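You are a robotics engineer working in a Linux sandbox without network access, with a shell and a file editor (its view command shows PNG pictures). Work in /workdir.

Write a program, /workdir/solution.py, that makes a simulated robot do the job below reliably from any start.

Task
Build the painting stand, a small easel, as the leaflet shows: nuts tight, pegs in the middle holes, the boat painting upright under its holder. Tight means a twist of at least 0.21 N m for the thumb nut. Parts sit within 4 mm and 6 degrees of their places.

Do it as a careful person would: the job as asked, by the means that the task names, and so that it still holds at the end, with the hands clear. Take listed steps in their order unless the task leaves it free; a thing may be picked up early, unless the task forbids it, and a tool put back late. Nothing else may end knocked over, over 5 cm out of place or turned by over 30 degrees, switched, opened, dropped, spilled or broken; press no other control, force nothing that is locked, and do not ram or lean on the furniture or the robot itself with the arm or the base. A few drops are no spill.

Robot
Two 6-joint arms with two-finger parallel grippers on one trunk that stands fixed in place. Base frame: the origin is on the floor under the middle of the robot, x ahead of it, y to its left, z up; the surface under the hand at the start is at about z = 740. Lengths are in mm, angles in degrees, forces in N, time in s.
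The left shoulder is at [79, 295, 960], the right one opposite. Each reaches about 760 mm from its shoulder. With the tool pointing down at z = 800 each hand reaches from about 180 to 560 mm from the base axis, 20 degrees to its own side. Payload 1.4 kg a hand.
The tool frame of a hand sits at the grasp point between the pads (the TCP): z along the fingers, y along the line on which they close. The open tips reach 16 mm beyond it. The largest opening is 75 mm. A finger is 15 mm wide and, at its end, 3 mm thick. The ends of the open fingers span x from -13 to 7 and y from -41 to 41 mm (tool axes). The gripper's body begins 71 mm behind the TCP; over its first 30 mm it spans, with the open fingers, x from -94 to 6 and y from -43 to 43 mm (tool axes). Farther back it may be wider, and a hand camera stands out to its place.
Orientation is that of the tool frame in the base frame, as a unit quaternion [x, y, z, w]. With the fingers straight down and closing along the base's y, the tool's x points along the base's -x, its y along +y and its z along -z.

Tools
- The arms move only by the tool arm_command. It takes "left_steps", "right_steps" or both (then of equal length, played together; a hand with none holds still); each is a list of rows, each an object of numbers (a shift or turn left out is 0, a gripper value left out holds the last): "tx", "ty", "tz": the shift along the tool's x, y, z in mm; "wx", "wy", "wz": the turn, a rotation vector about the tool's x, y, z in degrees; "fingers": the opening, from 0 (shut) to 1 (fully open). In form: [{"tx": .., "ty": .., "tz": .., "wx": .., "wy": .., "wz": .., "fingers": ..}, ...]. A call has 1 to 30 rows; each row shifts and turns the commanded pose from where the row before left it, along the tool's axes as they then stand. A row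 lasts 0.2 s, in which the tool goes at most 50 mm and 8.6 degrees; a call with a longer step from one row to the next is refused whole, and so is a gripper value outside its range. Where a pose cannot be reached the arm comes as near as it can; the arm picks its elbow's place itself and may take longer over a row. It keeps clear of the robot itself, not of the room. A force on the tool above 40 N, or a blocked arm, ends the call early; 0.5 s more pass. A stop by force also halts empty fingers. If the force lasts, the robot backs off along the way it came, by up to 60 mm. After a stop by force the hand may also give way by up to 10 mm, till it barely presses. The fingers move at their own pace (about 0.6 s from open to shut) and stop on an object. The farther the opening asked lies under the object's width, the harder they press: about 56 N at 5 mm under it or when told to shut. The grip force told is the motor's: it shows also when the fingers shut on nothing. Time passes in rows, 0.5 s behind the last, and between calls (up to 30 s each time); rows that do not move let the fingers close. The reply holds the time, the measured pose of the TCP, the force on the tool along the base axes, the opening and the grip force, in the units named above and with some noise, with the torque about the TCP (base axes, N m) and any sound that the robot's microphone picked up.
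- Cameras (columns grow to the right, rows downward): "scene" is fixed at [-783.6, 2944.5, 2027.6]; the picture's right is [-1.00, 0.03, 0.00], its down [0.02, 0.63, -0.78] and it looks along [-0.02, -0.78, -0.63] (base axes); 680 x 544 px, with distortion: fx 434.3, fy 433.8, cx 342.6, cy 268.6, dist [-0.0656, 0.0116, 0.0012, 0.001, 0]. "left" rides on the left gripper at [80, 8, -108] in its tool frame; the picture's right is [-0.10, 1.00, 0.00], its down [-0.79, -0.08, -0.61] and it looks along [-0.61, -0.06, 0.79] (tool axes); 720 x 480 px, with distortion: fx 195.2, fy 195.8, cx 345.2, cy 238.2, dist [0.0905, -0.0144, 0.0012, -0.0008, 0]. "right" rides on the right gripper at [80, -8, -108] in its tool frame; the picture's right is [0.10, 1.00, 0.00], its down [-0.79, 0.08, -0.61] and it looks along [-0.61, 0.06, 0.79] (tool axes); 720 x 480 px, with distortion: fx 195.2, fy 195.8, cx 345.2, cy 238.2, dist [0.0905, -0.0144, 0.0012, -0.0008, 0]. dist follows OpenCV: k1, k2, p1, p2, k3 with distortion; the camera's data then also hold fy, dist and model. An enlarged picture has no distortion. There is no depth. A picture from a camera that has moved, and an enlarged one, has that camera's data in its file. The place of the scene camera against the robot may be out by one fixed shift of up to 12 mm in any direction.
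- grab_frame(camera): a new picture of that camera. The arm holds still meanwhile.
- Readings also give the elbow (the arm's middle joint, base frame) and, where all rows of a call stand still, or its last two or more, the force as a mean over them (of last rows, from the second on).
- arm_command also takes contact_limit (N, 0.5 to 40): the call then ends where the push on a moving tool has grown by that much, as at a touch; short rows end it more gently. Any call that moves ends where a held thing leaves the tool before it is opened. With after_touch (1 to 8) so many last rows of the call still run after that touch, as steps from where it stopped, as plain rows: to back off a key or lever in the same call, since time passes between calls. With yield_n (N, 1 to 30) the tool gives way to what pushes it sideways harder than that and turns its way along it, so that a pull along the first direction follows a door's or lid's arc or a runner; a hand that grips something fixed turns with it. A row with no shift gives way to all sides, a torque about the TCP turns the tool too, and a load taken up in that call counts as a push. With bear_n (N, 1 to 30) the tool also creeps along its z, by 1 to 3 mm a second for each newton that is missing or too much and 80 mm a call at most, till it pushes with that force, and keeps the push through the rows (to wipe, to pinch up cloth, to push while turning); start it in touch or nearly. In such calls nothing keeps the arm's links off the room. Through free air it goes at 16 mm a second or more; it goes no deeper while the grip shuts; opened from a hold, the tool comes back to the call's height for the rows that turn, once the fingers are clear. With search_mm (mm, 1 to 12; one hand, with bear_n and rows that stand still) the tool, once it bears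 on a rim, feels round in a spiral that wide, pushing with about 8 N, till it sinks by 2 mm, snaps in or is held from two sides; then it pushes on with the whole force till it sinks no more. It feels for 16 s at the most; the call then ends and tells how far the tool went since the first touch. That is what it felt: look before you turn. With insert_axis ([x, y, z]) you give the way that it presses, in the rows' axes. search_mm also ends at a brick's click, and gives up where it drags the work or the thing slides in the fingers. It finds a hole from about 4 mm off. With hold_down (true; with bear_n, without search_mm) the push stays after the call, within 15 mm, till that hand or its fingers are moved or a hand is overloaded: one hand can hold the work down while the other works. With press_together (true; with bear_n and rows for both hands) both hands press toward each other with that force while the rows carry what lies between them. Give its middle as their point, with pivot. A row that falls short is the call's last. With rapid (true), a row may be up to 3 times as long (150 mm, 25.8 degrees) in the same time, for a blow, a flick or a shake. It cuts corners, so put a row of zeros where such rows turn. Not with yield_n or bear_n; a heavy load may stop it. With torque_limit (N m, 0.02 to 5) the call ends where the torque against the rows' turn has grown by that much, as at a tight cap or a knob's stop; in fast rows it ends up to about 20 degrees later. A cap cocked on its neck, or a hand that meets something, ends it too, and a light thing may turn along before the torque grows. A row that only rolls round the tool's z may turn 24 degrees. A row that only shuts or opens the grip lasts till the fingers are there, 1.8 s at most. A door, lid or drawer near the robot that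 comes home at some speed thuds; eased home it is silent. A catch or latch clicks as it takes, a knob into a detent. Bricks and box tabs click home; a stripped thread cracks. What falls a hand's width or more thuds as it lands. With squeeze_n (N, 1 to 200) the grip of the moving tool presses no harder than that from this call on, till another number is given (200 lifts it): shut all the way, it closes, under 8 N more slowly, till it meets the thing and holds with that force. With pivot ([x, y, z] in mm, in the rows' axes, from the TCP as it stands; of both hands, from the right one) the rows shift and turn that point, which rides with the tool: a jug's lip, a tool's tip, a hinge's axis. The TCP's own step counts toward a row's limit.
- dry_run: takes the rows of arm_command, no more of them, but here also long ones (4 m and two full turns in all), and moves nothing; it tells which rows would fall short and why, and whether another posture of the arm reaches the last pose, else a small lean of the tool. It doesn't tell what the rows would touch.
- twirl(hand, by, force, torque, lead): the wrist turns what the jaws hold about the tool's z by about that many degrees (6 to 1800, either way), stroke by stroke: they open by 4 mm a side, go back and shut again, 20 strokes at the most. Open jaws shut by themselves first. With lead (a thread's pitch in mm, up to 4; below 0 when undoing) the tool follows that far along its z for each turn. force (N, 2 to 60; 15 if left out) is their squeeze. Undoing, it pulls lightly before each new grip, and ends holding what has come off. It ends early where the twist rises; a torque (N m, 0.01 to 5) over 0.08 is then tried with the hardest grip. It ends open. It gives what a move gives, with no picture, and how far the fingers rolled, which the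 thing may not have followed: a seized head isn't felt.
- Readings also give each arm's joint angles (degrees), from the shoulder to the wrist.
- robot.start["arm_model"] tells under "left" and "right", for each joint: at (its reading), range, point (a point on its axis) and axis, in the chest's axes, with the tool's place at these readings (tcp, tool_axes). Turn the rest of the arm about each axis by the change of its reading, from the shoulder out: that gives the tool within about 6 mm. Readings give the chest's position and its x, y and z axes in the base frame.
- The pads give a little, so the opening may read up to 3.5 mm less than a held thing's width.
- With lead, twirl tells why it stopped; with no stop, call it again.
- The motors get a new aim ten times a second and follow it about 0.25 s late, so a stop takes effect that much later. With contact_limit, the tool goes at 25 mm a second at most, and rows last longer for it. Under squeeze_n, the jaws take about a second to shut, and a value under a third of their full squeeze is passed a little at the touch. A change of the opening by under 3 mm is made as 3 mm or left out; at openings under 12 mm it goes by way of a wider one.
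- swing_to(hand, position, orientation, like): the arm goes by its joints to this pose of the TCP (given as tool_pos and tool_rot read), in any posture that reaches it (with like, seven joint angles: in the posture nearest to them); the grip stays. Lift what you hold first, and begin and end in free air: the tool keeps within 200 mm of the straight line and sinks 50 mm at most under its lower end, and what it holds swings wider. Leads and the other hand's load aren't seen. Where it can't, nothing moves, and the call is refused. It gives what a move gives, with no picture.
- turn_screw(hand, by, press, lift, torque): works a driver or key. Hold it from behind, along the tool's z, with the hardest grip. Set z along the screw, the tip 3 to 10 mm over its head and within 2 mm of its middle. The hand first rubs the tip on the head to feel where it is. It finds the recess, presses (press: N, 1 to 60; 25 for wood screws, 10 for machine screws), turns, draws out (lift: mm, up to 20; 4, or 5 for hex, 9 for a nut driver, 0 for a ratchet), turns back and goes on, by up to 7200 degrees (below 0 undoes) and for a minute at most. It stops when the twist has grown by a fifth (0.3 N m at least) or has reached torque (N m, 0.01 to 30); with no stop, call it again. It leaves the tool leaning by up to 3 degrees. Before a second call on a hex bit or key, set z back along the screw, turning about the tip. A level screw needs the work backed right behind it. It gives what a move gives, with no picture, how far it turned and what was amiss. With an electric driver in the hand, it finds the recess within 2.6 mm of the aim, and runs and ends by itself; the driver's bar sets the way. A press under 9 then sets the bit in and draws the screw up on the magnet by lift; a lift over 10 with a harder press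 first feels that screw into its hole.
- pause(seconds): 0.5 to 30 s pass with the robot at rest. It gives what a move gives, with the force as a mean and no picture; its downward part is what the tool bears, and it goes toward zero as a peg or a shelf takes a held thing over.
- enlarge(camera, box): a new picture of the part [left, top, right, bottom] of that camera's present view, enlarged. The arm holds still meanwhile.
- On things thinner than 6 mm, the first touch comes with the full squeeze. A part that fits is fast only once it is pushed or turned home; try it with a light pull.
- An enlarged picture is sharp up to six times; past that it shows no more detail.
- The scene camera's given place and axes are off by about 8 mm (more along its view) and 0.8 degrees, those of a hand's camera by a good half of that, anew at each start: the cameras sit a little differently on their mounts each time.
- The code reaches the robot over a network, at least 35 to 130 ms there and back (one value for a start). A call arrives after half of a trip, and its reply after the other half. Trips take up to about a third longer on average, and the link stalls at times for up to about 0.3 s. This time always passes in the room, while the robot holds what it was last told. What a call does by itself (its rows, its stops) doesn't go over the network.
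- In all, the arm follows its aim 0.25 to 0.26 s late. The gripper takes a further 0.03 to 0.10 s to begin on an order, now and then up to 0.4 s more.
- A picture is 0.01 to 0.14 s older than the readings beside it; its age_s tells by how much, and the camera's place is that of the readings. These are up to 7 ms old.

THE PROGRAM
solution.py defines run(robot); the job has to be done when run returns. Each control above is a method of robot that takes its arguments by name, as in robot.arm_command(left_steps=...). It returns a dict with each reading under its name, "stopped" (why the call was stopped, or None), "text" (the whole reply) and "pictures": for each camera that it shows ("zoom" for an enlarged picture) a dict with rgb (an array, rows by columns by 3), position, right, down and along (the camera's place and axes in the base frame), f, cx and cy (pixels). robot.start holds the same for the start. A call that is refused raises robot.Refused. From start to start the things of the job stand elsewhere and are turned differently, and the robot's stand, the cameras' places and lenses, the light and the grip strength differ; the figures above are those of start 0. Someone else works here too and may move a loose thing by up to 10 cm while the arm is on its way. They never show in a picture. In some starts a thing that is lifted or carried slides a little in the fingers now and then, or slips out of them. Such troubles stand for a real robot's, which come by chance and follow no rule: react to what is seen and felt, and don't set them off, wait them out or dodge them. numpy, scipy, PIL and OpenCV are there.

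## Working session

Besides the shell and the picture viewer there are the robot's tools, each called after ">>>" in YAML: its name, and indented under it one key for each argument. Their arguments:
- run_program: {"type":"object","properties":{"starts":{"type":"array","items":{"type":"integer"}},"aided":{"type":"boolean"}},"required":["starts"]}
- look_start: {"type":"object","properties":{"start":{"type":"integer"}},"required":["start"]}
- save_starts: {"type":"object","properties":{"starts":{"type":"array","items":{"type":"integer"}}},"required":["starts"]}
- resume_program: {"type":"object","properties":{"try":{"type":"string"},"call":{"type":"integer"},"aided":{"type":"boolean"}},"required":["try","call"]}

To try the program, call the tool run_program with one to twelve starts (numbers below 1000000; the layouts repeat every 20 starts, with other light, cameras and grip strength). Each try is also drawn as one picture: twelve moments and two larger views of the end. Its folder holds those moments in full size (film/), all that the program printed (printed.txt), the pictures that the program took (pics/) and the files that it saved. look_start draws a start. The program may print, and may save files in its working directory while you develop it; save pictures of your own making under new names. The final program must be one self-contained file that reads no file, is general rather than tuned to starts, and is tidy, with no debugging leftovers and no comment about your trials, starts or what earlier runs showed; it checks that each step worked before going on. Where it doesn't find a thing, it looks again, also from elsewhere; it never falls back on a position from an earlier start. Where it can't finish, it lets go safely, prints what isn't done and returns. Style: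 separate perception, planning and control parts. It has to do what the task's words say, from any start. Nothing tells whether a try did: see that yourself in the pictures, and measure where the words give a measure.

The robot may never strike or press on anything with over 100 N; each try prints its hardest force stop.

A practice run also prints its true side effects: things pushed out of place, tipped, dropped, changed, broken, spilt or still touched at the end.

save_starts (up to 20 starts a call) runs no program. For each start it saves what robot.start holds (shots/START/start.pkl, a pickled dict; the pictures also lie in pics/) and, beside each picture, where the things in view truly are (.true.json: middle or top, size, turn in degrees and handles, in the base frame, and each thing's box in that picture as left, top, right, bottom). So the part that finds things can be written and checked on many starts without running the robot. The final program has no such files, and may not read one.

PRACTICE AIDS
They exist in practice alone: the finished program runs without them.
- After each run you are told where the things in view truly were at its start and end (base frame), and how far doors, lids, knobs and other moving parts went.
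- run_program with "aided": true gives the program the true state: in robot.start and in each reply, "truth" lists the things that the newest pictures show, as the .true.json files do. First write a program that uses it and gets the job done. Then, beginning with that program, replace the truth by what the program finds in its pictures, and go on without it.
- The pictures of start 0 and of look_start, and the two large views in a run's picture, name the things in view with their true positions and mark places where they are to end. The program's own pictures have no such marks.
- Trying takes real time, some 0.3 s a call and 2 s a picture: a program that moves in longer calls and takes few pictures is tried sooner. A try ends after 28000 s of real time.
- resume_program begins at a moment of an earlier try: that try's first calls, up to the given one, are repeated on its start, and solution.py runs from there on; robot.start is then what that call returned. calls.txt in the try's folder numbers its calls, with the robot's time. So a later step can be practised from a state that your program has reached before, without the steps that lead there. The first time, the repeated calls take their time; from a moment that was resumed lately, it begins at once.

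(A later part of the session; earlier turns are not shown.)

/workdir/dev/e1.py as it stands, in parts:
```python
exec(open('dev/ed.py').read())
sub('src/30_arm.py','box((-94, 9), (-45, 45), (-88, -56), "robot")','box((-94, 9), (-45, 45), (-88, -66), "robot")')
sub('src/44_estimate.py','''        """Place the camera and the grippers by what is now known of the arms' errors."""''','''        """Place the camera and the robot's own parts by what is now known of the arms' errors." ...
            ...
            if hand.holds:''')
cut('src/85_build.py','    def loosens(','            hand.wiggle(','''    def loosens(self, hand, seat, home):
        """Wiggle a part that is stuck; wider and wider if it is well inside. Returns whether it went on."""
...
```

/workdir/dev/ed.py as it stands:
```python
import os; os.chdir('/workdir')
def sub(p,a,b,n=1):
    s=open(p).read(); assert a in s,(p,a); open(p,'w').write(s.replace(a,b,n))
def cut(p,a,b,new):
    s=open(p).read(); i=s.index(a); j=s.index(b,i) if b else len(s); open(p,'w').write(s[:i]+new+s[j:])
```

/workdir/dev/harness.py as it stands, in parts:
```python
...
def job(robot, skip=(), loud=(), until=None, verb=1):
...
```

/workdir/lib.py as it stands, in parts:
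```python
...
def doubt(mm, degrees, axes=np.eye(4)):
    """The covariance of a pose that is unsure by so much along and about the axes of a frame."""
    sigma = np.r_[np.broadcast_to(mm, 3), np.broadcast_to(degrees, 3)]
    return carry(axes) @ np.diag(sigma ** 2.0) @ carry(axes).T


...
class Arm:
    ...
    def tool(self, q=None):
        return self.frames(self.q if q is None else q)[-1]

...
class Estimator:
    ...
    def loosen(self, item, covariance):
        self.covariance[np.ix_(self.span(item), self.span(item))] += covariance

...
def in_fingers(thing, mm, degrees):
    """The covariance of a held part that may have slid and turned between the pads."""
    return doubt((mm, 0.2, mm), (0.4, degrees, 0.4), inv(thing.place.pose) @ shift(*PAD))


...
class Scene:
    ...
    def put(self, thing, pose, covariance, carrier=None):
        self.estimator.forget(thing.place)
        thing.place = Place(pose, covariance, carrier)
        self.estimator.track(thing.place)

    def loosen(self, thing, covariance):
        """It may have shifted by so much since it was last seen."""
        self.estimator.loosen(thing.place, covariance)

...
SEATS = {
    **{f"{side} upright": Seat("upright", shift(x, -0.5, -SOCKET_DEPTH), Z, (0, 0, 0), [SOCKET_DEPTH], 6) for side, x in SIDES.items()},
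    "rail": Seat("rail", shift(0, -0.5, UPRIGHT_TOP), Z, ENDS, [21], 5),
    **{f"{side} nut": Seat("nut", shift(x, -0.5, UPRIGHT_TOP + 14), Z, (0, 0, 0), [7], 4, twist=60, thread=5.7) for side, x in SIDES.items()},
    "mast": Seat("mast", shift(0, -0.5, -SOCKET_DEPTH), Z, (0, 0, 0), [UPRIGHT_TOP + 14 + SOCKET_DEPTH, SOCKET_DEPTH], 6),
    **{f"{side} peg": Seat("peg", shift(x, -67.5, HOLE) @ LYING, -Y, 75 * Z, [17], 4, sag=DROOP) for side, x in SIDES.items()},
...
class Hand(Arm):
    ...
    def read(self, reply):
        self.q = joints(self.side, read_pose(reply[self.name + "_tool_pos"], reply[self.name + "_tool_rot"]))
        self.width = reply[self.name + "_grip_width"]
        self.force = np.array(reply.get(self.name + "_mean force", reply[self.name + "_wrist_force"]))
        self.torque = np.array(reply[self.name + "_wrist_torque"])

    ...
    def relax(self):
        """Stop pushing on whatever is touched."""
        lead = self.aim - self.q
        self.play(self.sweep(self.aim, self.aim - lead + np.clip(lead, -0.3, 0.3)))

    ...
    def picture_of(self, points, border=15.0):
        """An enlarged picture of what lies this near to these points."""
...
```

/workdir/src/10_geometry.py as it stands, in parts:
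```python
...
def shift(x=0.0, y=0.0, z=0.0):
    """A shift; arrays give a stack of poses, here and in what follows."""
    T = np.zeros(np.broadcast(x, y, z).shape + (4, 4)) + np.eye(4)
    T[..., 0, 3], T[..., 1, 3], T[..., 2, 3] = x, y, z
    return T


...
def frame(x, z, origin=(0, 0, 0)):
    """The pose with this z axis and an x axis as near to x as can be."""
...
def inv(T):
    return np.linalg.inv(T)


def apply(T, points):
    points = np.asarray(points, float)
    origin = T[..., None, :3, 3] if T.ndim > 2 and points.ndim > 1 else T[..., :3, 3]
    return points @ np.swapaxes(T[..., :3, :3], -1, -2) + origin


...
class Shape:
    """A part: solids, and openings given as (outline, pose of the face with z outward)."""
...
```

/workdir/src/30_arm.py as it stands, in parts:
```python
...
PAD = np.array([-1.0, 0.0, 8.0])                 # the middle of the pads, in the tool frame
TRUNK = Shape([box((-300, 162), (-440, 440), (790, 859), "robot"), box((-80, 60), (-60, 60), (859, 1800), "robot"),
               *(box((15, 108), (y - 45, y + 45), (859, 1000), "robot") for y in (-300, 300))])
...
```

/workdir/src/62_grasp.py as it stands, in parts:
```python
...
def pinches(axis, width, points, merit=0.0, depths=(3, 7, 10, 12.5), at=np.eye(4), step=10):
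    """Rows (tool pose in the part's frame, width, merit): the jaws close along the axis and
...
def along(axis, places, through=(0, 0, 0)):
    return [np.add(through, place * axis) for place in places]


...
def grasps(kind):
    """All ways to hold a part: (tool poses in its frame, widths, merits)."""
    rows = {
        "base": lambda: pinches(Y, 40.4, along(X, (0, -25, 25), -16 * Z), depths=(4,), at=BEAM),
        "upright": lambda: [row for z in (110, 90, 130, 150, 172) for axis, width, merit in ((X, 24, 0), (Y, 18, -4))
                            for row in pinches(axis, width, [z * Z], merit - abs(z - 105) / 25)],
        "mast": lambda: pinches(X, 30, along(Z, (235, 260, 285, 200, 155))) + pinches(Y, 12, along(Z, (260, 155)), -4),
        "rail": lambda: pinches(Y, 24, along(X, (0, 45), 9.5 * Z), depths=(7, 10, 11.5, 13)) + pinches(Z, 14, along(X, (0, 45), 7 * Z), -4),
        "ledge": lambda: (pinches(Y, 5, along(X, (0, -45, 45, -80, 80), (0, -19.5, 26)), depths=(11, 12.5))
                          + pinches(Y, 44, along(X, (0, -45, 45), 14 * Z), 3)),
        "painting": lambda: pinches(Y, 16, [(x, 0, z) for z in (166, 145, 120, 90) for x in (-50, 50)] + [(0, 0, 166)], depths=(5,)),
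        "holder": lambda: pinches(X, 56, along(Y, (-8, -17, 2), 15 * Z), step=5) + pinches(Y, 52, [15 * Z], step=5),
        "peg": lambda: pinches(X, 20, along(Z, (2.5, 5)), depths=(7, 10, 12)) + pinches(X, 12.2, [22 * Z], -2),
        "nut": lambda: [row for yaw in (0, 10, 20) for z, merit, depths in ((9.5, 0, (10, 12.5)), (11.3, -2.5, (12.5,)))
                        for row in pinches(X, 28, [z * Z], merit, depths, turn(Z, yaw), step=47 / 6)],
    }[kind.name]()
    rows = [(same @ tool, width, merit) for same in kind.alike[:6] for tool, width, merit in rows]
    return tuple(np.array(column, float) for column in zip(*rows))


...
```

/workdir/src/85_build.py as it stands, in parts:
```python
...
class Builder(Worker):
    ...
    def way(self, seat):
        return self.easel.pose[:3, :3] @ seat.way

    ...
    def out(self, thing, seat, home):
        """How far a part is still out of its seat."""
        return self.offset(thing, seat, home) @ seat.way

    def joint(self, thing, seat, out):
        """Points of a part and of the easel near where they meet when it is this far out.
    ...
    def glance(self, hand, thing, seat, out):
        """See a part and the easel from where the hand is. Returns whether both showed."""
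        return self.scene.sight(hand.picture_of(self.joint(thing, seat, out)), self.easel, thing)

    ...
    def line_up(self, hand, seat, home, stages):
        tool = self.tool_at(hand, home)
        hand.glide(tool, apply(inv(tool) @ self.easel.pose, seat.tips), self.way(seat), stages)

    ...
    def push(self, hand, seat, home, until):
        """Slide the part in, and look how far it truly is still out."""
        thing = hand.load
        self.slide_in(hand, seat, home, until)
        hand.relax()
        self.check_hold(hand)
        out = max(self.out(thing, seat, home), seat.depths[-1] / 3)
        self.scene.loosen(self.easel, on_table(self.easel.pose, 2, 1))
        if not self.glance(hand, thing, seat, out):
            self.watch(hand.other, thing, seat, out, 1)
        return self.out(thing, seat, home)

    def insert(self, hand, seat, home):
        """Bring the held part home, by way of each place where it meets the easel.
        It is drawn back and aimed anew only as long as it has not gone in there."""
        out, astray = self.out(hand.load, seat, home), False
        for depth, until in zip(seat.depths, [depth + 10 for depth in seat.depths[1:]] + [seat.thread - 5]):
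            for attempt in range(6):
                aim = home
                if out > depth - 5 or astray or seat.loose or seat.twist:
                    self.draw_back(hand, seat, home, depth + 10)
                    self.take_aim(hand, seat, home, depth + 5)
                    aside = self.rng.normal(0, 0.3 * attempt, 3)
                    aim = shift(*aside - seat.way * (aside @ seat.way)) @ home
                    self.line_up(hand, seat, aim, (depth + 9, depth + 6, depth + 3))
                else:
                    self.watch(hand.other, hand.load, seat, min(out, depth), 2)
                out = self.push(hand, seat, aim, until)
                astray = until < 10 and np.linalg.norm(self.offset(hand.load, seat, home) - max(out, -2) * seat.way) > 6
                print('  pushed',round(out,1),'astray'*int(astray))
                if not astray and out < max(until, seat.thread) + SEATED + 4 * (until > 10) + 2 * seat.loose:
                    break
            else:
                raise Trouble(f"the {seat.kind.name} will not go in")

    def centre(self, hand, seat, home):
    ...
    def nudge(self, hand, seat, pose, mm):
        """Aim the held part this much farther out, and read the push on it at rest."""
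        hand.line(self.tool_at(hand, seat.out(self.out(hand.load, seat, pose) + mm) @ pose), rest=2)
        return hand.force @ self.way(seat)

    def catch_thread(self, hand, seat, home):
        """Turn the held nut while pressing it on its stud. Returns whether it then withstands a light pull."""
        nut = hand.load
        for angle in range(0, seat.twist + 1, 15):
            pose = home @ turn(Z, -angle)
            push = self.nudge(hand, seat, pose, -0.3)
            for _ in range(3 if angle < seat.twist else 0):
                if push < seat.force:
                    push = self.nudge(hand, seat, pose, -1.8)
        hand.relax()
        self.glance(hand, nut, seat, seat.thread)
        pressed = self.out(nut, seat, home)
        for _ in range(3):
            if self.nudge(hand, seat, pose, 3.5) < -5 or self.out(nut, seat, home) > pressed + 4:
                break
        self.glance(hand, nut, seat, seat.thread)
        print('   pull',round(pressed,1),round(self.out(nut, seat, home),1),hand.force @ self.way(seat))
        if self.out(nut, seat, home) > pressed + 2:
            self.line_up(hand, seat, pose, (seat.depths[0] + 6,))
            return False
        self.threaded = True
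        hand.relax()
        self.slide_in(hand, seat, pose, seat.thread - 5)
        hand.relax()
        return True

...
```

View /workdir/v/a.png

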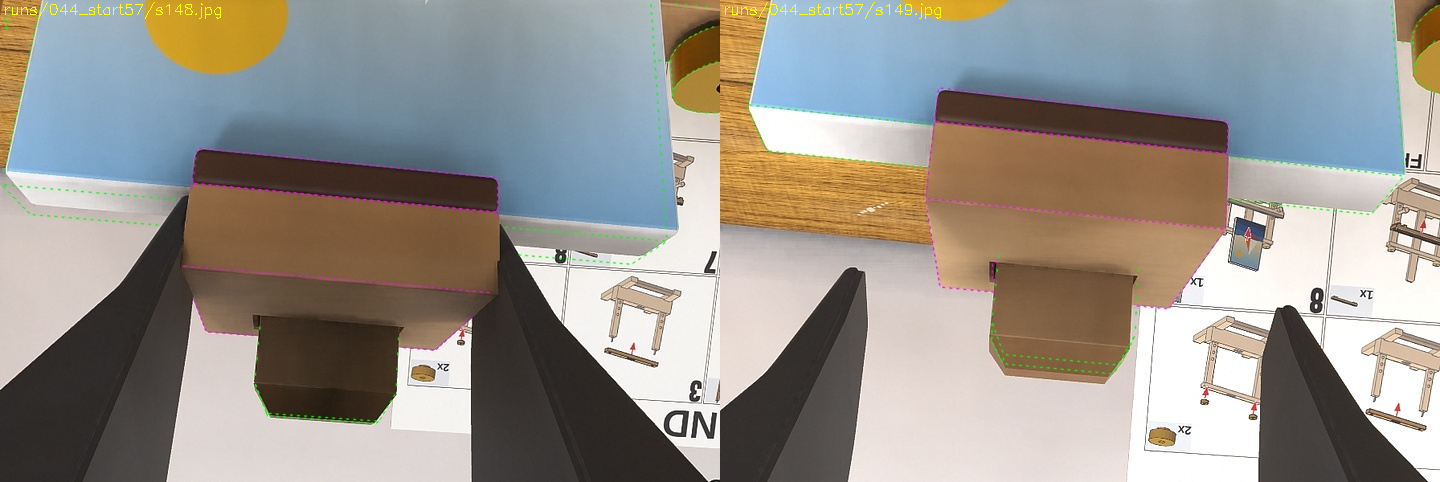

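```bash
cd /workdir && cat > /tmp/e.py <<'E'
exec(open('dev/ed.py').read())
g='src/62_grasp.py'
sub(g,'''        "peg": lambda: pinches(X, 20, along(Z, (2.5, 5)), depths=(7, 10, 12)) + pinches(X, 12.2, [22 * Z], -2),
''','''        "peg": lambda: [row for row in pinches(X, 20, along(Z, (2, 4)), depths=(7, 10, 12))     # short of the ribs of its rest
                        if apply(row[0], FINGER_ENDS)[:, 2].max() < 10.5] + pinches(X, 12.2, [22 * Z], -2),
''')
sub('src/30_arm.py',"TRUNK = Shape(","FINGER_ENDS = np.array([(7.0, 0, 16), (-5, 0, 16)])\nTRUNK = Shape(")
b='src/85_build.py'
cut(b,'''        hand.relax()
        self.glance(hand, nut, seat, seat.thread)
        pressed =''','''        self.threaded = True
        hand.relax()''','''        hand.relax()
        if not self.holds_on(hand, seat, pose):
            self.line_up(hand, seat, pose, (seat.depths[0] + 6,))
            return False
''')
sub(b,'''        nut = hand.load
        for angle in range(0, seat.twist + 1, 15):''','''        for angle in range(0, seat.twist + 1, 15):''')
sub(b,'''    def catch_thread(self, hand, seat, home):''','''    def gap_under(self, hand, seat):
        """How far the held nut is from the end of its stud as one picture shows it, if the stud may have been lifted."""
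        nut, stud = hand.load, frame(X, seat.way, seat.tips[0])
        shot = hand.picture_of(self.joint(nut, seat, seat.thread))
        fit = self.scene.fit(shot, self.easel, doubt((0.5, 0.5, 3), 0.3, stud))
        print('   gap',round(fit.found,2),round((inv(fit.pose @ stud) @ nut.pose)[2, 3],1),round(self.out(nut,seat,seat.pose),1),round(hand.force@self.way(seat)))
        return (inv(fit.pose @ stud) @ nut.pose)[2, 3] if fit.found > 0.25 else np.nan

    def holds_on(self, hand, seat, pose):
        """Lift the held nut a little. Returns whether its stud came along."""
        self.glance(hand, hand.load, seat, seat.thread)
        gap_before, pressed = self.gap_under(hand, seat), self.out(hand.load, seat, pose)
        for _ in range(7):
            if self.nudge(hand, seat, pose, 2.5) < -18 or self.out(hand.load, seat, pose) > pressed + 4.5:
                break
        return self.gap_under(hand, seat) < gap_before + 2.3

    def catch_thread(self, hand, seat, home):''')
sub(b,'''                print('  pushed',round(out,1),'astray'*int(astray))
''','''                print('  pushed',round(out,1),'astray'*int(astray))
                if out > depth + 8:               # it touched sooner than it could have, so it has slid in the fingers
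                    hold = inv(hand.tool()) @ shift(*(depth - out) * self.way(seat)) @ hand.load.pose
                    self.scene.put(hand.load, hold, doubt(0, 0), hand)
                    self.scene.loosen(hand.load, in_fingers(hand.load, 5, 3))
''')
E
python3 /tmp/e.py; grep -n "def frame" -A8 src/10_geometry.py
cat > dev/t12.py <<'E'
def run(robot):
    import sys, contextlib
    buf = open('log.txt', 'w')
    try:
        with contextlib.redirect_stdout(buf): job(robot, loud=list(SEATS))
    finally:
        buf.close()
        print(''.join(l[:110].rstrip()+'\n' for l in open('log.txt') if l.startswith(('Trouble', 'NOT', 'BUILT', 'result hold', 'result paint','   gap'))))
        T = robot.grab_frame(camera='scene').get('truth')
        if T: print([(t['name'].split()[-1], t['tilt']) for t in T if t['centre'][2] > 800])
E
./build.sh dev/t12.py; cd dev; (OMP_NUM_THREADS=1 python3 p2.py 2 3 6 7 & OMP_NUM_THREADS=1 python3 p2.py 0 1 4 10; wait)
```

```text
41:def frame(x, z, origin=(0, 0, 0)):
42-    """The pose with this z axis and an x axis as near to x as can be."""
43-    T = shift(*origin)
44-    T[:3, 2] = unit(z)
45-    T[:3, 1] = unit(np.cross(z, x))
46-    T[:3, 0] = np.cross(T[:3, 1], T[:3, 2])
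47-    return T
48-
49-
0 8 r13 <nut 1.0> upr:l8 upr:l8 rai:l9 nut:l6 nut:r5 mas:l7 peg:r11 peg:r10 led:l4 pai:r10@8 hol:r13>r11
2 10 r13 <nut -1.1:3[ 502. -380.  747.]> upr:l8 upr:l9 rai:l9 nut:r4 nut:r6 mas:l7 peg:r11 peg:r11 led:l4 pai:r-5@25>l13 hol:r12>l11
3 12 l13 upr:l8 upr:l10>l9 rai:l9 nut:l7 nut:r6 mas:l7 peg:l10 peg:r8 led:l4 pai:r7@15 hol:r6
1 22 [nut:12]r13 upr:l9 upr:l9>l9 rai:l6 nut:r4 nut:r7 mas:l7 peg:r10>r10 peg:r8 led:l4 pai:r14>r13 hol:r12>r11
6 13 [mast:5][nut:12]l13 upr:l9 upr:l10>l9 rai:l6 nut:r4 nut:r7 mas:l7 peg:l8 peg:r10 led:l4 pai:r4@21>r13 hol:r11
4 6 l12 upr:l9 upr:l9 rai:l9 nut:l6 nut:r6 mas:l7 peg:l8 peg:r9 led:l4 pai:r13 hol:r7
10 10 [mast:5]r13 upr:l8 upr:l9 rai:l8 nut:r5 nut:r7 mas:l7 peg:r11 peg:r11 led:l6>l4 pai:r8@15>l13 hol:r8
7 14 r10 upr:l7 upr:l7 rai:l9 nut:r5 nut:r6 mas:l7 peg:r9>r8 peg:r11 led:l4 pai:r13 hol:r7
```

>>> run_program:
  starts: [62,66,60,68]
  aided: true

```text
start 62: the program ran to its end; ended at 1587 s after 915 calls; force stops 0; side effects: none; picture: runs/045_start62/film.png
truly, at the start (base frame, mm): easel base middle [462.0, 46.0, 775.0], turned -179.0 degrees; easel upright middle [394.0, 341.0, 749.0], turned -1.0 degrees; ledge peg middle [526.0, -182.0, 758.0], turned -87.0 degrees; easel upright middle [450.0, 346.0, 749.0], turned -3.0 degrees; ledge peg middle [530.0, -243.0, 758.0], turned -87.0 degrees; easel mast middle [298.0, 368.0, 746.0], turned 4.0 degrees; cross rail middle [502.0, 365.0, 747.0], turned -92.0 degrees; canvas ledge middle [565.0, 344.0, 755.0], turned -93.0 degrees; canvas holder middle [332.0, -215.0, 751.0], turned -122.0 degrees; boat painting middle [656.0, -262.0, 836.0], turned -90.0 degrees; thumb nut middle [394.0, -343.0, 747.0], turned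 -104.0 degrees; peg rest middle [524.0, -213.0, 749.0], turned -87.0 degrees; leaflet middle [755.0, 245.0, 873.0], turned -84.0 degrees
truly, at the end (base frame, mm): easel base middle [334.0, 22.0, 775.0], turned -96.0 degrees; easel upright middle [345.0, 121.0, 871.0], turned 84.0 degrees; ledge peg middle [311.0, 125.0, 844.0], turned -100.0 degrees; easel upright middle [323.0, -77.0, 871.0], turned 84.0 degrees; ledge peg middle [289.0, -73.0, 843.0], turned -100.0 degrees; easel mast middle [341.0, 21.0, 920.0], turned -97.0 degrees; cross rail middle [347.0, 20.0, 962.0], turned -96.0 degrees; canvas ledge middle [299.0, 26.0, 856.0], turned -96.0 degrees; canvas holder middle [348.0, 20.0, 1042.0], turned -97.0 degrees; boat painting middle [325.0, 25.0, 950.0], turned -96.0 degrees; thumb nut middle [360.0, 119.0, 976.0], turned 111.0 degrees; thumb nut middle [338.0, -79.0, 976.0], turned -113.0 degrees; peg rest middle [524.0, -213.0, 749.0], turned -86.0 degrees
Trouble: the upright has slipped out of the fingers
   gap 0.43 5.0 5.1 5
   gap 0.43 5.1 6.4 -6
   gap 0.51 6.8 6.8 2
   gap 0.45 6.9 10.1 -2
Trouble: the mast has slipped out of the fingers
result painting [-0.9  4.1 -0.1] [0.9 0.1 0.3]
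result holder [0.3 1.9 0.2] [-4.1 -0.1 -0.6]
BUILT

[('upright', 8), ('peg', 86), ('upright', 8), ('peg', 86), ('mast', 172), ('rail', 8), ('ledge', 4), ('holder', 11), ('painting', 7), ('nut', 8), ('nut', 8)]

start 66: the program ran to its end; ended at 2212 s after 1465 calls; force stops 0; side effects: none; picture: runs/045_start66/film.png
truly, at the start (base frame, mm): easel base middle [495.0, 38.0, 775.0], turned -82.0 degrees; easel upright middle [359.0, 308.0, 749.0], turned 8.0 degrees; ledge peg middle [354.0, -206.0, 758.0], turned -79.0 degrees; easel upright middle [454.0, 298.0, 749.0], turned -4.0 degrees; ledge peg middle [365.0, -266.0, 758.0], turned -79.0 degrees; easel mast middle [288.0, 271.0, 746.0], turned 4.0 degrees; cross rail middle [500.0, 325.0, 747.0], turned -90.0 degrees; canvas ledge middle [557.0, 352.0, 755.0], turned -92.0 degrees; canvas holder middle [589.0, -393.0, 751.0], turned -167.0 degrees; boat painting middle [599.0, -236.0, 836.0], turned -78.0 degrees; thumb nut middle [299.0, -86.0, 747.0], turned 173.0 degrees; thumb nut middle [291.0, -326.0, 747.0], turned 35.0 degrees; peg rest middle [355.0, -237.0, 749.0], turned -79.0 degrees; slotted rest middle [599.0, -236.0, 755.0], turned -78.0 degrees
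truly, at the end (base frame, mm): easel base middle [336.0, 13.0, 775.0], turned -97.0 degrees; easel upright middle [349.0, 112.0, 871.0], turned 83.0 degrees; ledge peg middle [354.0, -207.0, 758.0], turned -78.0 degrees; easel upright middle [323.0, -86.0, 871.0], turned 82.0 degrees; ledge peg middle [480.0, -264.0, 748.0], turned 0.0 degrees; easel mast middle [343.0, 12.0, 920.0], turned -97.0 degrees; cross rail middle [349.0, 11.0, 962.0], turned -97.0 degrees; canvas ledge middle [557.0, 352.0, 755.0], turned -92.0 degrees; canvas holder middle [589.0, -393.0, 751.0], turned -167.0 degrees; boat painting middle [599.0, -236.0, 836.0], turned -78.0 degrees; thumb nut middle [338.0, -88.0, 976.0], turned -105.0 degrees; thumb nut middle [364.0, 110.0, 976.0], turned 78.0 degrees; peg rest middle [355.0, -238.0, 749.0], turned -78.0 degrees; slotted rest middle [599.0, -236.0, 755.0], turned -78.0 degrees
Trouble: the base is not where it was
Trouble: the base is not where it was
   gap 0.45 6.1 6.0 7
   gap 0.43 15.5 15.7 -4
   gap 0.42 6.1 6.2 -1
   gap 0.43 11.1 11.8 -3
   gap 0.42 5.9 6.1 3
   gap 0.42 12.3 12.5 -4
   gap 0.43 5.8 6.3 -2
   gap 0.43 16.3 16.7 -5
   gap 0.4 6.1 6.3 -1
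   gap 0.41 11.7 11.7 -4
   gap 0.44 6.0 6.0 -2
   gap 0.42 11.3 11.5 -4
   gap 0.43 6.4 6.5 -4
   gap 0.42 10.6 11.1 -3
   gap 0.42 6.2 6.2 -1
   gap 0.41 12.7 12.7 -4
Trouble: the nut does not catch its thread
   gap 0.63 6.0 6.2 -9
   gap 0.47 5.1 16.1 -8
   gap 0.48 6.6 6.5 2
   gap 0.47 6.8 9.5 -2
Trouble: the peg is not where it was
Trouble: the peg is not where it was
Trouble: the peg is not where it was
Trouble: the peg is not where it was
Trouble: the peg is not where it was
Trouble: the peg is not where it was
Trouble: the peg is not where it was
NOT DONE left peg

[('upright', 8), ('upright', 8), ('mast', 172), ('rail', 8), ('painting', 0), ('nut', 8), ('nut', 8)]

start 60: the program ran to its end; ended at 489 s after 330 calls; force stops 0; side effects: easel rail is still touched; picture: runs/045_start60/film.png
truly, at the start (base frame, mm): easel base middle [449.0, 26.0, 775.0], turned 176.0 degrees; easel upright middle [367.0, 372.0, 749.0], turned -14.0 degrees; ledge peg middle [440.0, -197.0, 758.0], turned -88.0 degrees; easel upright middle [450.0, 296.0, 749.0], turned 4.0 degrees; ledge peg middle [442.0, -258.0, 758.0], turned -88.0 degrees; easel mast middle [298.0, 349.0, 746.0], turned 0.0 degrees; cross rail middle [516.0, 345.0, 747.0], turned -83.0 degrees; canvas ledge middle [589.0, 315.0, 755.0], turned -88.0 degrees; canvas holder middle [311.0, -219.0, 751.0], turned -168.0 degrees; boat painting middle [652.0, -179.0, 836.0], turned -101.0 degrees; thumb nut middle [276.0, -151.0, 747.0], turned -84.0 degrees; thumb nut middle [670.0, -296.0, 747.0], turned -91.0 degrees; peg rest middle [437.0, -227.0, 749.0], turned -88.0 degrees
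truly, at the end (base frame, mm): easel base middle [335.0, 32.0, 775.0], turned -75.0 degrees; easel upright middle [309.0, 129.0, 871.0], turned 105.0 degrees; ledge peg middle [440.0, -197.0, 758.0], turned -88.0 degrees; easel upright middle [361.0, -64.0, 871.0], turned 105.0 degrees; ledge peg middle [442.0, -258.0, 758.0], turned -88.0 degrees; easel mast middle [298.0, 349.0, 746.0], turned 0.0 degrees; cross rail middle [349.0, 38.0, 994.0], turned 106.0 degrees; canvas ledge middle [589.0, 315.0, 755.0], turned -88.0 degrees; canvas holder middle [311.0, -219.0, 751.0], turned -168.0 degrees; boat painting middle [652.0, -179.0, 836.0], turned -101.0 degrees; thumb nut middle [276.0, -151.0, 747.0], turned -84.0 degrees; thumb nut middle [670.0, -296.0, 747.0], turned -91.0 degrees; peg rest middle [437.0, -227.0, 749.0], turned -88.0 degrees; slotted rest middle [652.0, -179.0, 755.0], turned -101.0 degrees
Trouble: the rail will not go in
Trouble: there is no spot for the rail
Trouble: there is no spot for the rail
Trouble: there is no spot for the rail
Trouble: there is no spot for the rail
Trouble: there is no spot for the rail
Trouble: there is no spot for the rail
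NOT DONE rail
Trouble: there is no spot for the rail
Trouble: there is no spot for the rail
Trouble: there is no spot for the rail

[('upright', 8), ('upright', 8), ('rail', 9), ('painting', 0)]

start 68: the program ran to its end; ended at 2194 s after 1293 calls; force stops 0; side effects: none; picture: runs/045_start68/film.png
truly, at the start (base frame, mm): easel base middle [328.0, -30.0, 775.0], turned 17.0 degrees; easel upright middle [279.0, 302.0, 749.0], turned 1.0 degrees; ledge peg middle [432.0, -234.0, 758.0], turned -66.0 degrees; easel upright middle [334.0, 281.0, 749.0], turned -6.0 degrees; ledge peg middle [456.0, -290.0, 758.0], turned -66.0 degrees; easel mast middle [205.0, 305.0, 746.0], turned 11.0 degrees; cross rail middle [409.0, 282.0, 747.0], turned 88.0 degrees; canvas ledge middle [489.0, 299.0, 755.0], turned -81.0 degrees; canvas holder middle [336.0, -524.0, 751.0], turned -157.0 degrees; boat painting middle [557.0, -190.0, 836.0], turned -86.0 degrees; thumb nut middle [253.0, -279.0, 747.0], turned -149.0 degrees; thumb nut middle [470.0, -350.0, 747.0], turned 178.0 degrees; peg rest middle [440.0, -264.0, 749.0], turned -66.0 degrees; slotted rest middle [557.0, -190.0, 755.0], turned -86.0 degrees; leaflet middle [690.0, 252.0, 873.0], turned -84.0 degrees
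truly, at the end (base frame, mm): easel base middle [347.0, -2.0, 775.0], turned -101.0 degrees; easel upright middle [366.0, 96.0, 871.0], turned 79.0 degrees; ledge peg middle [324.0, 106.0, 840.0], turned -101.0 degrees; easel upright middle [327.0, -100.0, 871.0], turned 79.0 degrees; ledge peg middle [287.0, -91.0, 842.0], turned -103.0 degrees; easel mast middle [354.0, -4.0, 920.0], turned 79.0 degrees; cross rail middle [360.0, -5.0, 962.0], turned -101.0 degrees; canvas ledge middle [304.0, 8.0, 854.0], turned -101.0 degrees; canvas holder middle [360.0, -6.0, 1041.0], turned -101.0 degrees; boat painting middle [337.0, 1.0, 949.0], turned -101.0 degrees; thumb nut middle [380.0, 93.0, 976.0], turned -102.0 degrees; thumb nut middle [342.0, -103.0, 976.0], turned 156.0 degrees; peg rest middle [442.0, -267.0, 749.0], turned -64.0 degrees; slotted rest middle [548.0, -188.0, 755.0], turned -86.0 degrees
   gap 0.45 5.6 5.5 -1
   gap 0.42 7.5 12.1 -2
   gap 0.46 5.0 4.8 4
   gap 0.42 5.0 8.5 -7
Trouble: row 1 steps farther than a row can; nothing moved
Trouble: the ledge does not sit in its place
result painting [-2.1  2.7 -0.9] [ 0.  -0.2  1.4]
Trouble: the holder is not where it was
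Trouble: the holder will not go in
Trouble: the holder is not where it was
Trouble: the holder is not where it was
result holder [ 2.2  2.9 -2.5] [-2.7  0.   1.1]
BUILT

[('upright', 8), ('peg', 93), ('upright', 8), ('peg', 90), ('mast', 8), ('rail', 8), ('ledge', 0), ('holder', 10), ('painting', 10), ('nut', 8), ('nut', 8)]
```

```bash
cd /workdir; awk '/CP mast/{f=1} /CP ledge/{f=0} f' runs/045_start68/log.txt | cut -c1-140 | sed 's/  */ /g'
```

```text
CP mast call=691 t=1183
[691] take peg right m=11.1 last=True at [ 400. -253. 766.] z=[ 5. 2. -9.] w=20.0 skew=0
 s78 r peg 0.60/106 [ 1.3 -0.2 -1.8 -0.5 0.3 0. ] x1 
 s79 r peg* 0.56/75 [-0.4 0.5 3.2 -0.4 -1.1 -0.4] x2 
 width 18.6
 s80 r peg* 0.53/75 [ 0.1 1.2 3.1 0.4 0.1 -0.2] x2 
 s81 r base 0.40/147 [ 0.6 0.3 -0.2 0.6 0.3 0.6] peg* 0.55/75 [-0. 0.1 0.4 0.1 0.1 -0.1] x2 
 s82 l base 0.60/564 [ 1.2 -0.1 1.2 0.5 -0.3 -0.4] peg* 0.48/98 [ 2.1 -2.2 -4.3 0.3 0.3 -0.2] x14 
 s83 l base 0.55/676 [ 0.2 -2.1 0.1 -0.1 0.1 0. ] peg* 0.46/76 [ 0.6 -0.9 -2.1 0.4 0.4 -0.1] x11 
 [ -0.2 -18.3 0.3] 0 [ 1.7 -1.4 0.6]
 [ 0.2 -15.7 0.4] 0 [ 0.6 0. -0.1]
 [ -0.3 -13.9 0.8] 0 [ 1.2 -1.5 0.4]
 [ -0.5 -12.8 -0.5] 0 [ 3.5 -2.5 1.4]
 [ 1.7 -8.7 0.2] 2 [ 0.6 -1.9 -1.7]
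 [2. 0.7 0.4] 1 [-1.2 -1.8 3.1]
 [-0. 2.9 -0.5] 0 [ 3.1 -2.5 0.8]
 [-0.9 3.2 -1. ] 0 [ 3. -3.2 4. ]
 [-0.6 4.6 -0.8] 2 [ 2.9 -3.1 2.4]
 s84 r peg* 0.56/59 [-0.3 0.8 0.9 -1.5 0.1 -0. ] x1 
 s85 r base 0.43/161 [ 2.8 0. -1.3 -0.1 0.3 0.3] peg* 0.57/59 [ 0. 0. 0.1 0. 0.1 -0.1] x1 
 pushed -4.5 
 s86 r base 0.40/321 [-0.3 -2.6 1.3 -0.3 0. -0.4] peg 0.45/82 [-1.5 2.3 1.1 -0.6 1.7 -0.1] x4 
result peg [-1.7 3.3 -1.4] [-0.3 1.2 0. ]
CP left peg call=728 t=1244
[728] take peg right m=10.9 last=True at [ 423. -310. 765.] z=[ 6. 3. -8.] w=20.0 skew=0
 s87 r peg 0.58/103 [ 2.8 0. -3. -0.6 -0.9 -0. ] x3 
 colours 0.74
 s88 r peg* 0.68/57 [-0.1 -0.2 4.5 0.4 -0.5 0.1] x3 
 width 18.4
 s89 r peg* 0.68/57 [ 0.1 0.2 0.6 -0.2 0.2 0.1] x0 
 s90 r base 0.51/143 [-1.9 -0.9 -1.7 0.4 -0.5 -0.6] peg* 0.67/57 [0. 0.1 0.2 0. 0.1 0.1] x4 
 s91 l base 0.55/583 [-1.7 3.5 0.7 -0.1 -0.1 0.2] peg* 0.50/68 [0.8 0.8 0.4 0. 0.7 0.1] x7 
 s92 l base 0.39/546 [ 1.3 3.7 0.2 -0.5 0.4 0.2] peg* 0.66/75 [ 1.5 -0.4 2.2 0.1 -0.1 -0.3] x22 
 [ 1. -17.3 0.6] 0 [-2. -0.5 -0.2]
 [ -0.4 -15.1 -0.5] 0 [-0.8 -1.7 -0.6]
 [ -0.4 -14.9 -0.7] 0 [ 0.2 -1.6 -1. ]
 [ -0.9 -14.6 -0.3] 2 [-6.8 -1.4 -2.4]
 [ -0.6 -14.1 -0.3] 4 [-0.5 -4.5 -0.8]
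 wiggle 2.5 [ 0.4 -12.5 -0.9] 4.5
 s93 r peg* 0.57/55 [ 0.1 -0.8 0.2 0.8 0.1 0.1] x0 
 s94 r base 0.46/174 [ 2.8 -0.1 -0.7 0.1 -0.4 -0.7] peg* 0.59/56 [ 0. 0. 0. -0. 0. 0.1] x2 
 pushed 12.4 
 s95 r base 0.54/139 [-0.6 -2.4 -0. 0.4 -0. 0.3] peg* 0.66/59 [ 0.1 0. -0.2 -0.1 0. -0. ] x1 
 s96 l base 0.37/510 [-0.2 3.1 0.1 -0.4 0.5 0.7] peg* 0.38/71 [ 0.6 1.6 -0.5 0.1 0.5 0. ] peg* 0.41/71 [ 1.6 2.4 -0.1 0.2 0.4 -0
 s97 l base 0.52/667 [-2.5 0.2 0.6 -0.1 0.1 0.4] peg* 0.55/64 [-0.2 1. -0.4 -0.1 0.4 0.1] x12 
 s98 l base 0.40/549 [ 0.5 1.9 -0.7 -0.3 0.1 0.2] peg* 0.68/74 [ 1. 0.2 0.8 0.1 -0. -0.2] x9 
 [ -1.5 -18. -0.5] 0 [ 0.1 -0.7 0.1]
 [ -0.6 -15.3 -0.4] 0 [-0.9 0.1 0.8]
 [ -0.5 -14.9 -0.4] 0 [-1.4 -2.1 0. ]
 [ -0.3 -14.7 -0.4] 2 [-3.2 -4. -0.6]
 [ -0.6 -13.9 -0.1] 4 [-0.8 -5. -0.9]
 wiggle 2.5 [-0.1 -0.2 4.1] -0.5
 [1.2 5.1 3.3] 4 [ 1. -5.7 -1.3]
 s99 r peg* 0.54/47 [ 0.1 0.7 -0.3 -1.9 -0. -0.2] x0 
 s100 r base 0.60/143 [ 2.7 -0.7 -0.5 0.4 -0.2 0.3] peg* 0.52/46 [-0.1 0.2 0.2 -0.3 -0.1 -0. ] x2 
 pushed -3.9 
 s101 r base 0.52/314 [-1.5 -1.5 0.4 -0.2 -0.1 0.2] peg 0.41/92 [-1.3 -0.9 1.1 -2.1 -0.6 0.2] x3 
result peg [ 0.1 2.6 -1.4] [-2. -0.3 0.2]
CP right peg call=794 t=1337
[794] take ledge left m=4.2 last=True at [476. 294. 779.] z=[ 0. -0. -10.] w=5.0 skew=0
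 s102 l ledge 0.69/267 [-2.2 0.4 -0. -0.3 0.3 0.1] x1 
 s103 l ledge* 0.62/151 [ 0. -0.1 0.5 -1.6 -0.1 -0.1] x1 
 width 4.3
 s104 l ledge* 0.34/126 [ 0.1 -0. -0.7 -0.3 -0.4 -0.1] ledge* 0.38/149 [ 1.3 1.8 -8.6 -0.6 -2.6 -0.6] x-1 NO
 s105 l base 0.58/593 [-1.9 4.6 0.9 -0.4 -0.2 0.5] ledge* 0.41/124 [ 0.9 1.5 -6.9 -0.6 -3.4 -0.8] x20 
 s106 r base 0.42/679 [ 1.5 -2.1 -0.2 -0. 0.2 0.1] ledge* 0.31/446 [-2. 1.6 0.2 0.5 2.3 -1. ] x19 
 s107 r base 0.27/761 [ 1.3 3.3 1.5 0.1 0.3 -0.1] base 0.27/761 [ 1.3 3.3 1.5 0.1 0.3 -0.1] ledge* 0.35/333 [ 0.2 -3.7 6.3 -0.5 2
 s108 r base 0.36/525 [-2.2 1.9 -1.8 -0.8 0.1 -0. ] ledge* 0.54/403 [-1.6 -3.2 5.4 -0.2 1.6 0.6] x125 
 [-0.5 -0.3 12.4] 0 [ 1.4 1.1 -0.5]
 [ 0.4 0.8 11.7] 0 [-0.1 0.1 -0.9]
 [-0.2 -1.4 6.6] 2 [-0.2 0.1 -0.1]
 [-1.2 -0.9 2. ] 1 [0.4 1. 0.3]
 [-1.5 -0.3 1.8] 0 [1.8 2.1 2. ]
 [-1.7 -0.7 1. ] 2 [0.3 0.1 2.2]
 [-1.1 -1.5 0.5] 3 [3.6 2.6 3.6]
 s109 l ledge* 0.36/152 [ 0.2 0.8 -3.3 -0.3 -0.7 0.4] ledge* 0.37/152 [ 1.1 1. -4.3 -0.3 -0.1 0.5] x-1 NO
 s110 l base 0.54/578 [ 1. -0.3 1.9 0.2 -0.1 -0.4] ledge* 0.41/146 [ 0.1 0.7 -3.3 -0.4 -0.6 0.4] x4 
 pushed -3.9 
 s111 r base 0.46/563 [-0.5 1.1 -1.3 -0.4 -0.1 0.1] ledge 0.43/618 [-4.3 0.3 -0.3 -0.2 2.4 1.7] x5 
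 s112 r base 0.37/713 [ 0.1 -1.1 0.4 0.7 0. 0.2] ledge 0.39/294 [ 0.2 -2.1 1.7 0.4 -0. 0.4] x20 
result ledge [-4.3 -1.6 1.7] [0.1 2.3 1.5]
Trouble: the ledge does not sit in its place
 s113 r base 0.51/705 [-0.7 -1.1 1. 0.3 0.3 0.2] x3 
 s114 r base 0.45/574 [-1. 0.6 -0.6 -0.3 -0.2 -0. ] ledge 0.46/633 [-1.4 -0.9 0.9 -5.3 2.7 1.9] x11 
 s115 r base 0.41/905 [ 1.3 0.8 -1.5 0.5 -0. -0.1] ledge 0.37/290 [-1.1 0.5 -1.5 0.5 -0.4 -0.4] x27 
result ledge [-1.8 -4. 1.9] [-5. 2.6 1.8]
 s116 r base 0.39/821 [-0.9 -1.2 -0.7 0.2 0. 0.4] ledge 0.38/327 [-3.4 -4.2 2. -0.4 2.4 1.9] x7 
 s117 r base 0.49/585 [ 0.3 -0.5 -1.8 -0.5 -0.4 -0.2] ledge 0.44/514 [ 2.3 -0. -2.5 0.1 -0. 0.2] x14 
result ledge [-1.9 -3.9 2.9] [-0.3 2.3 1.5]
```

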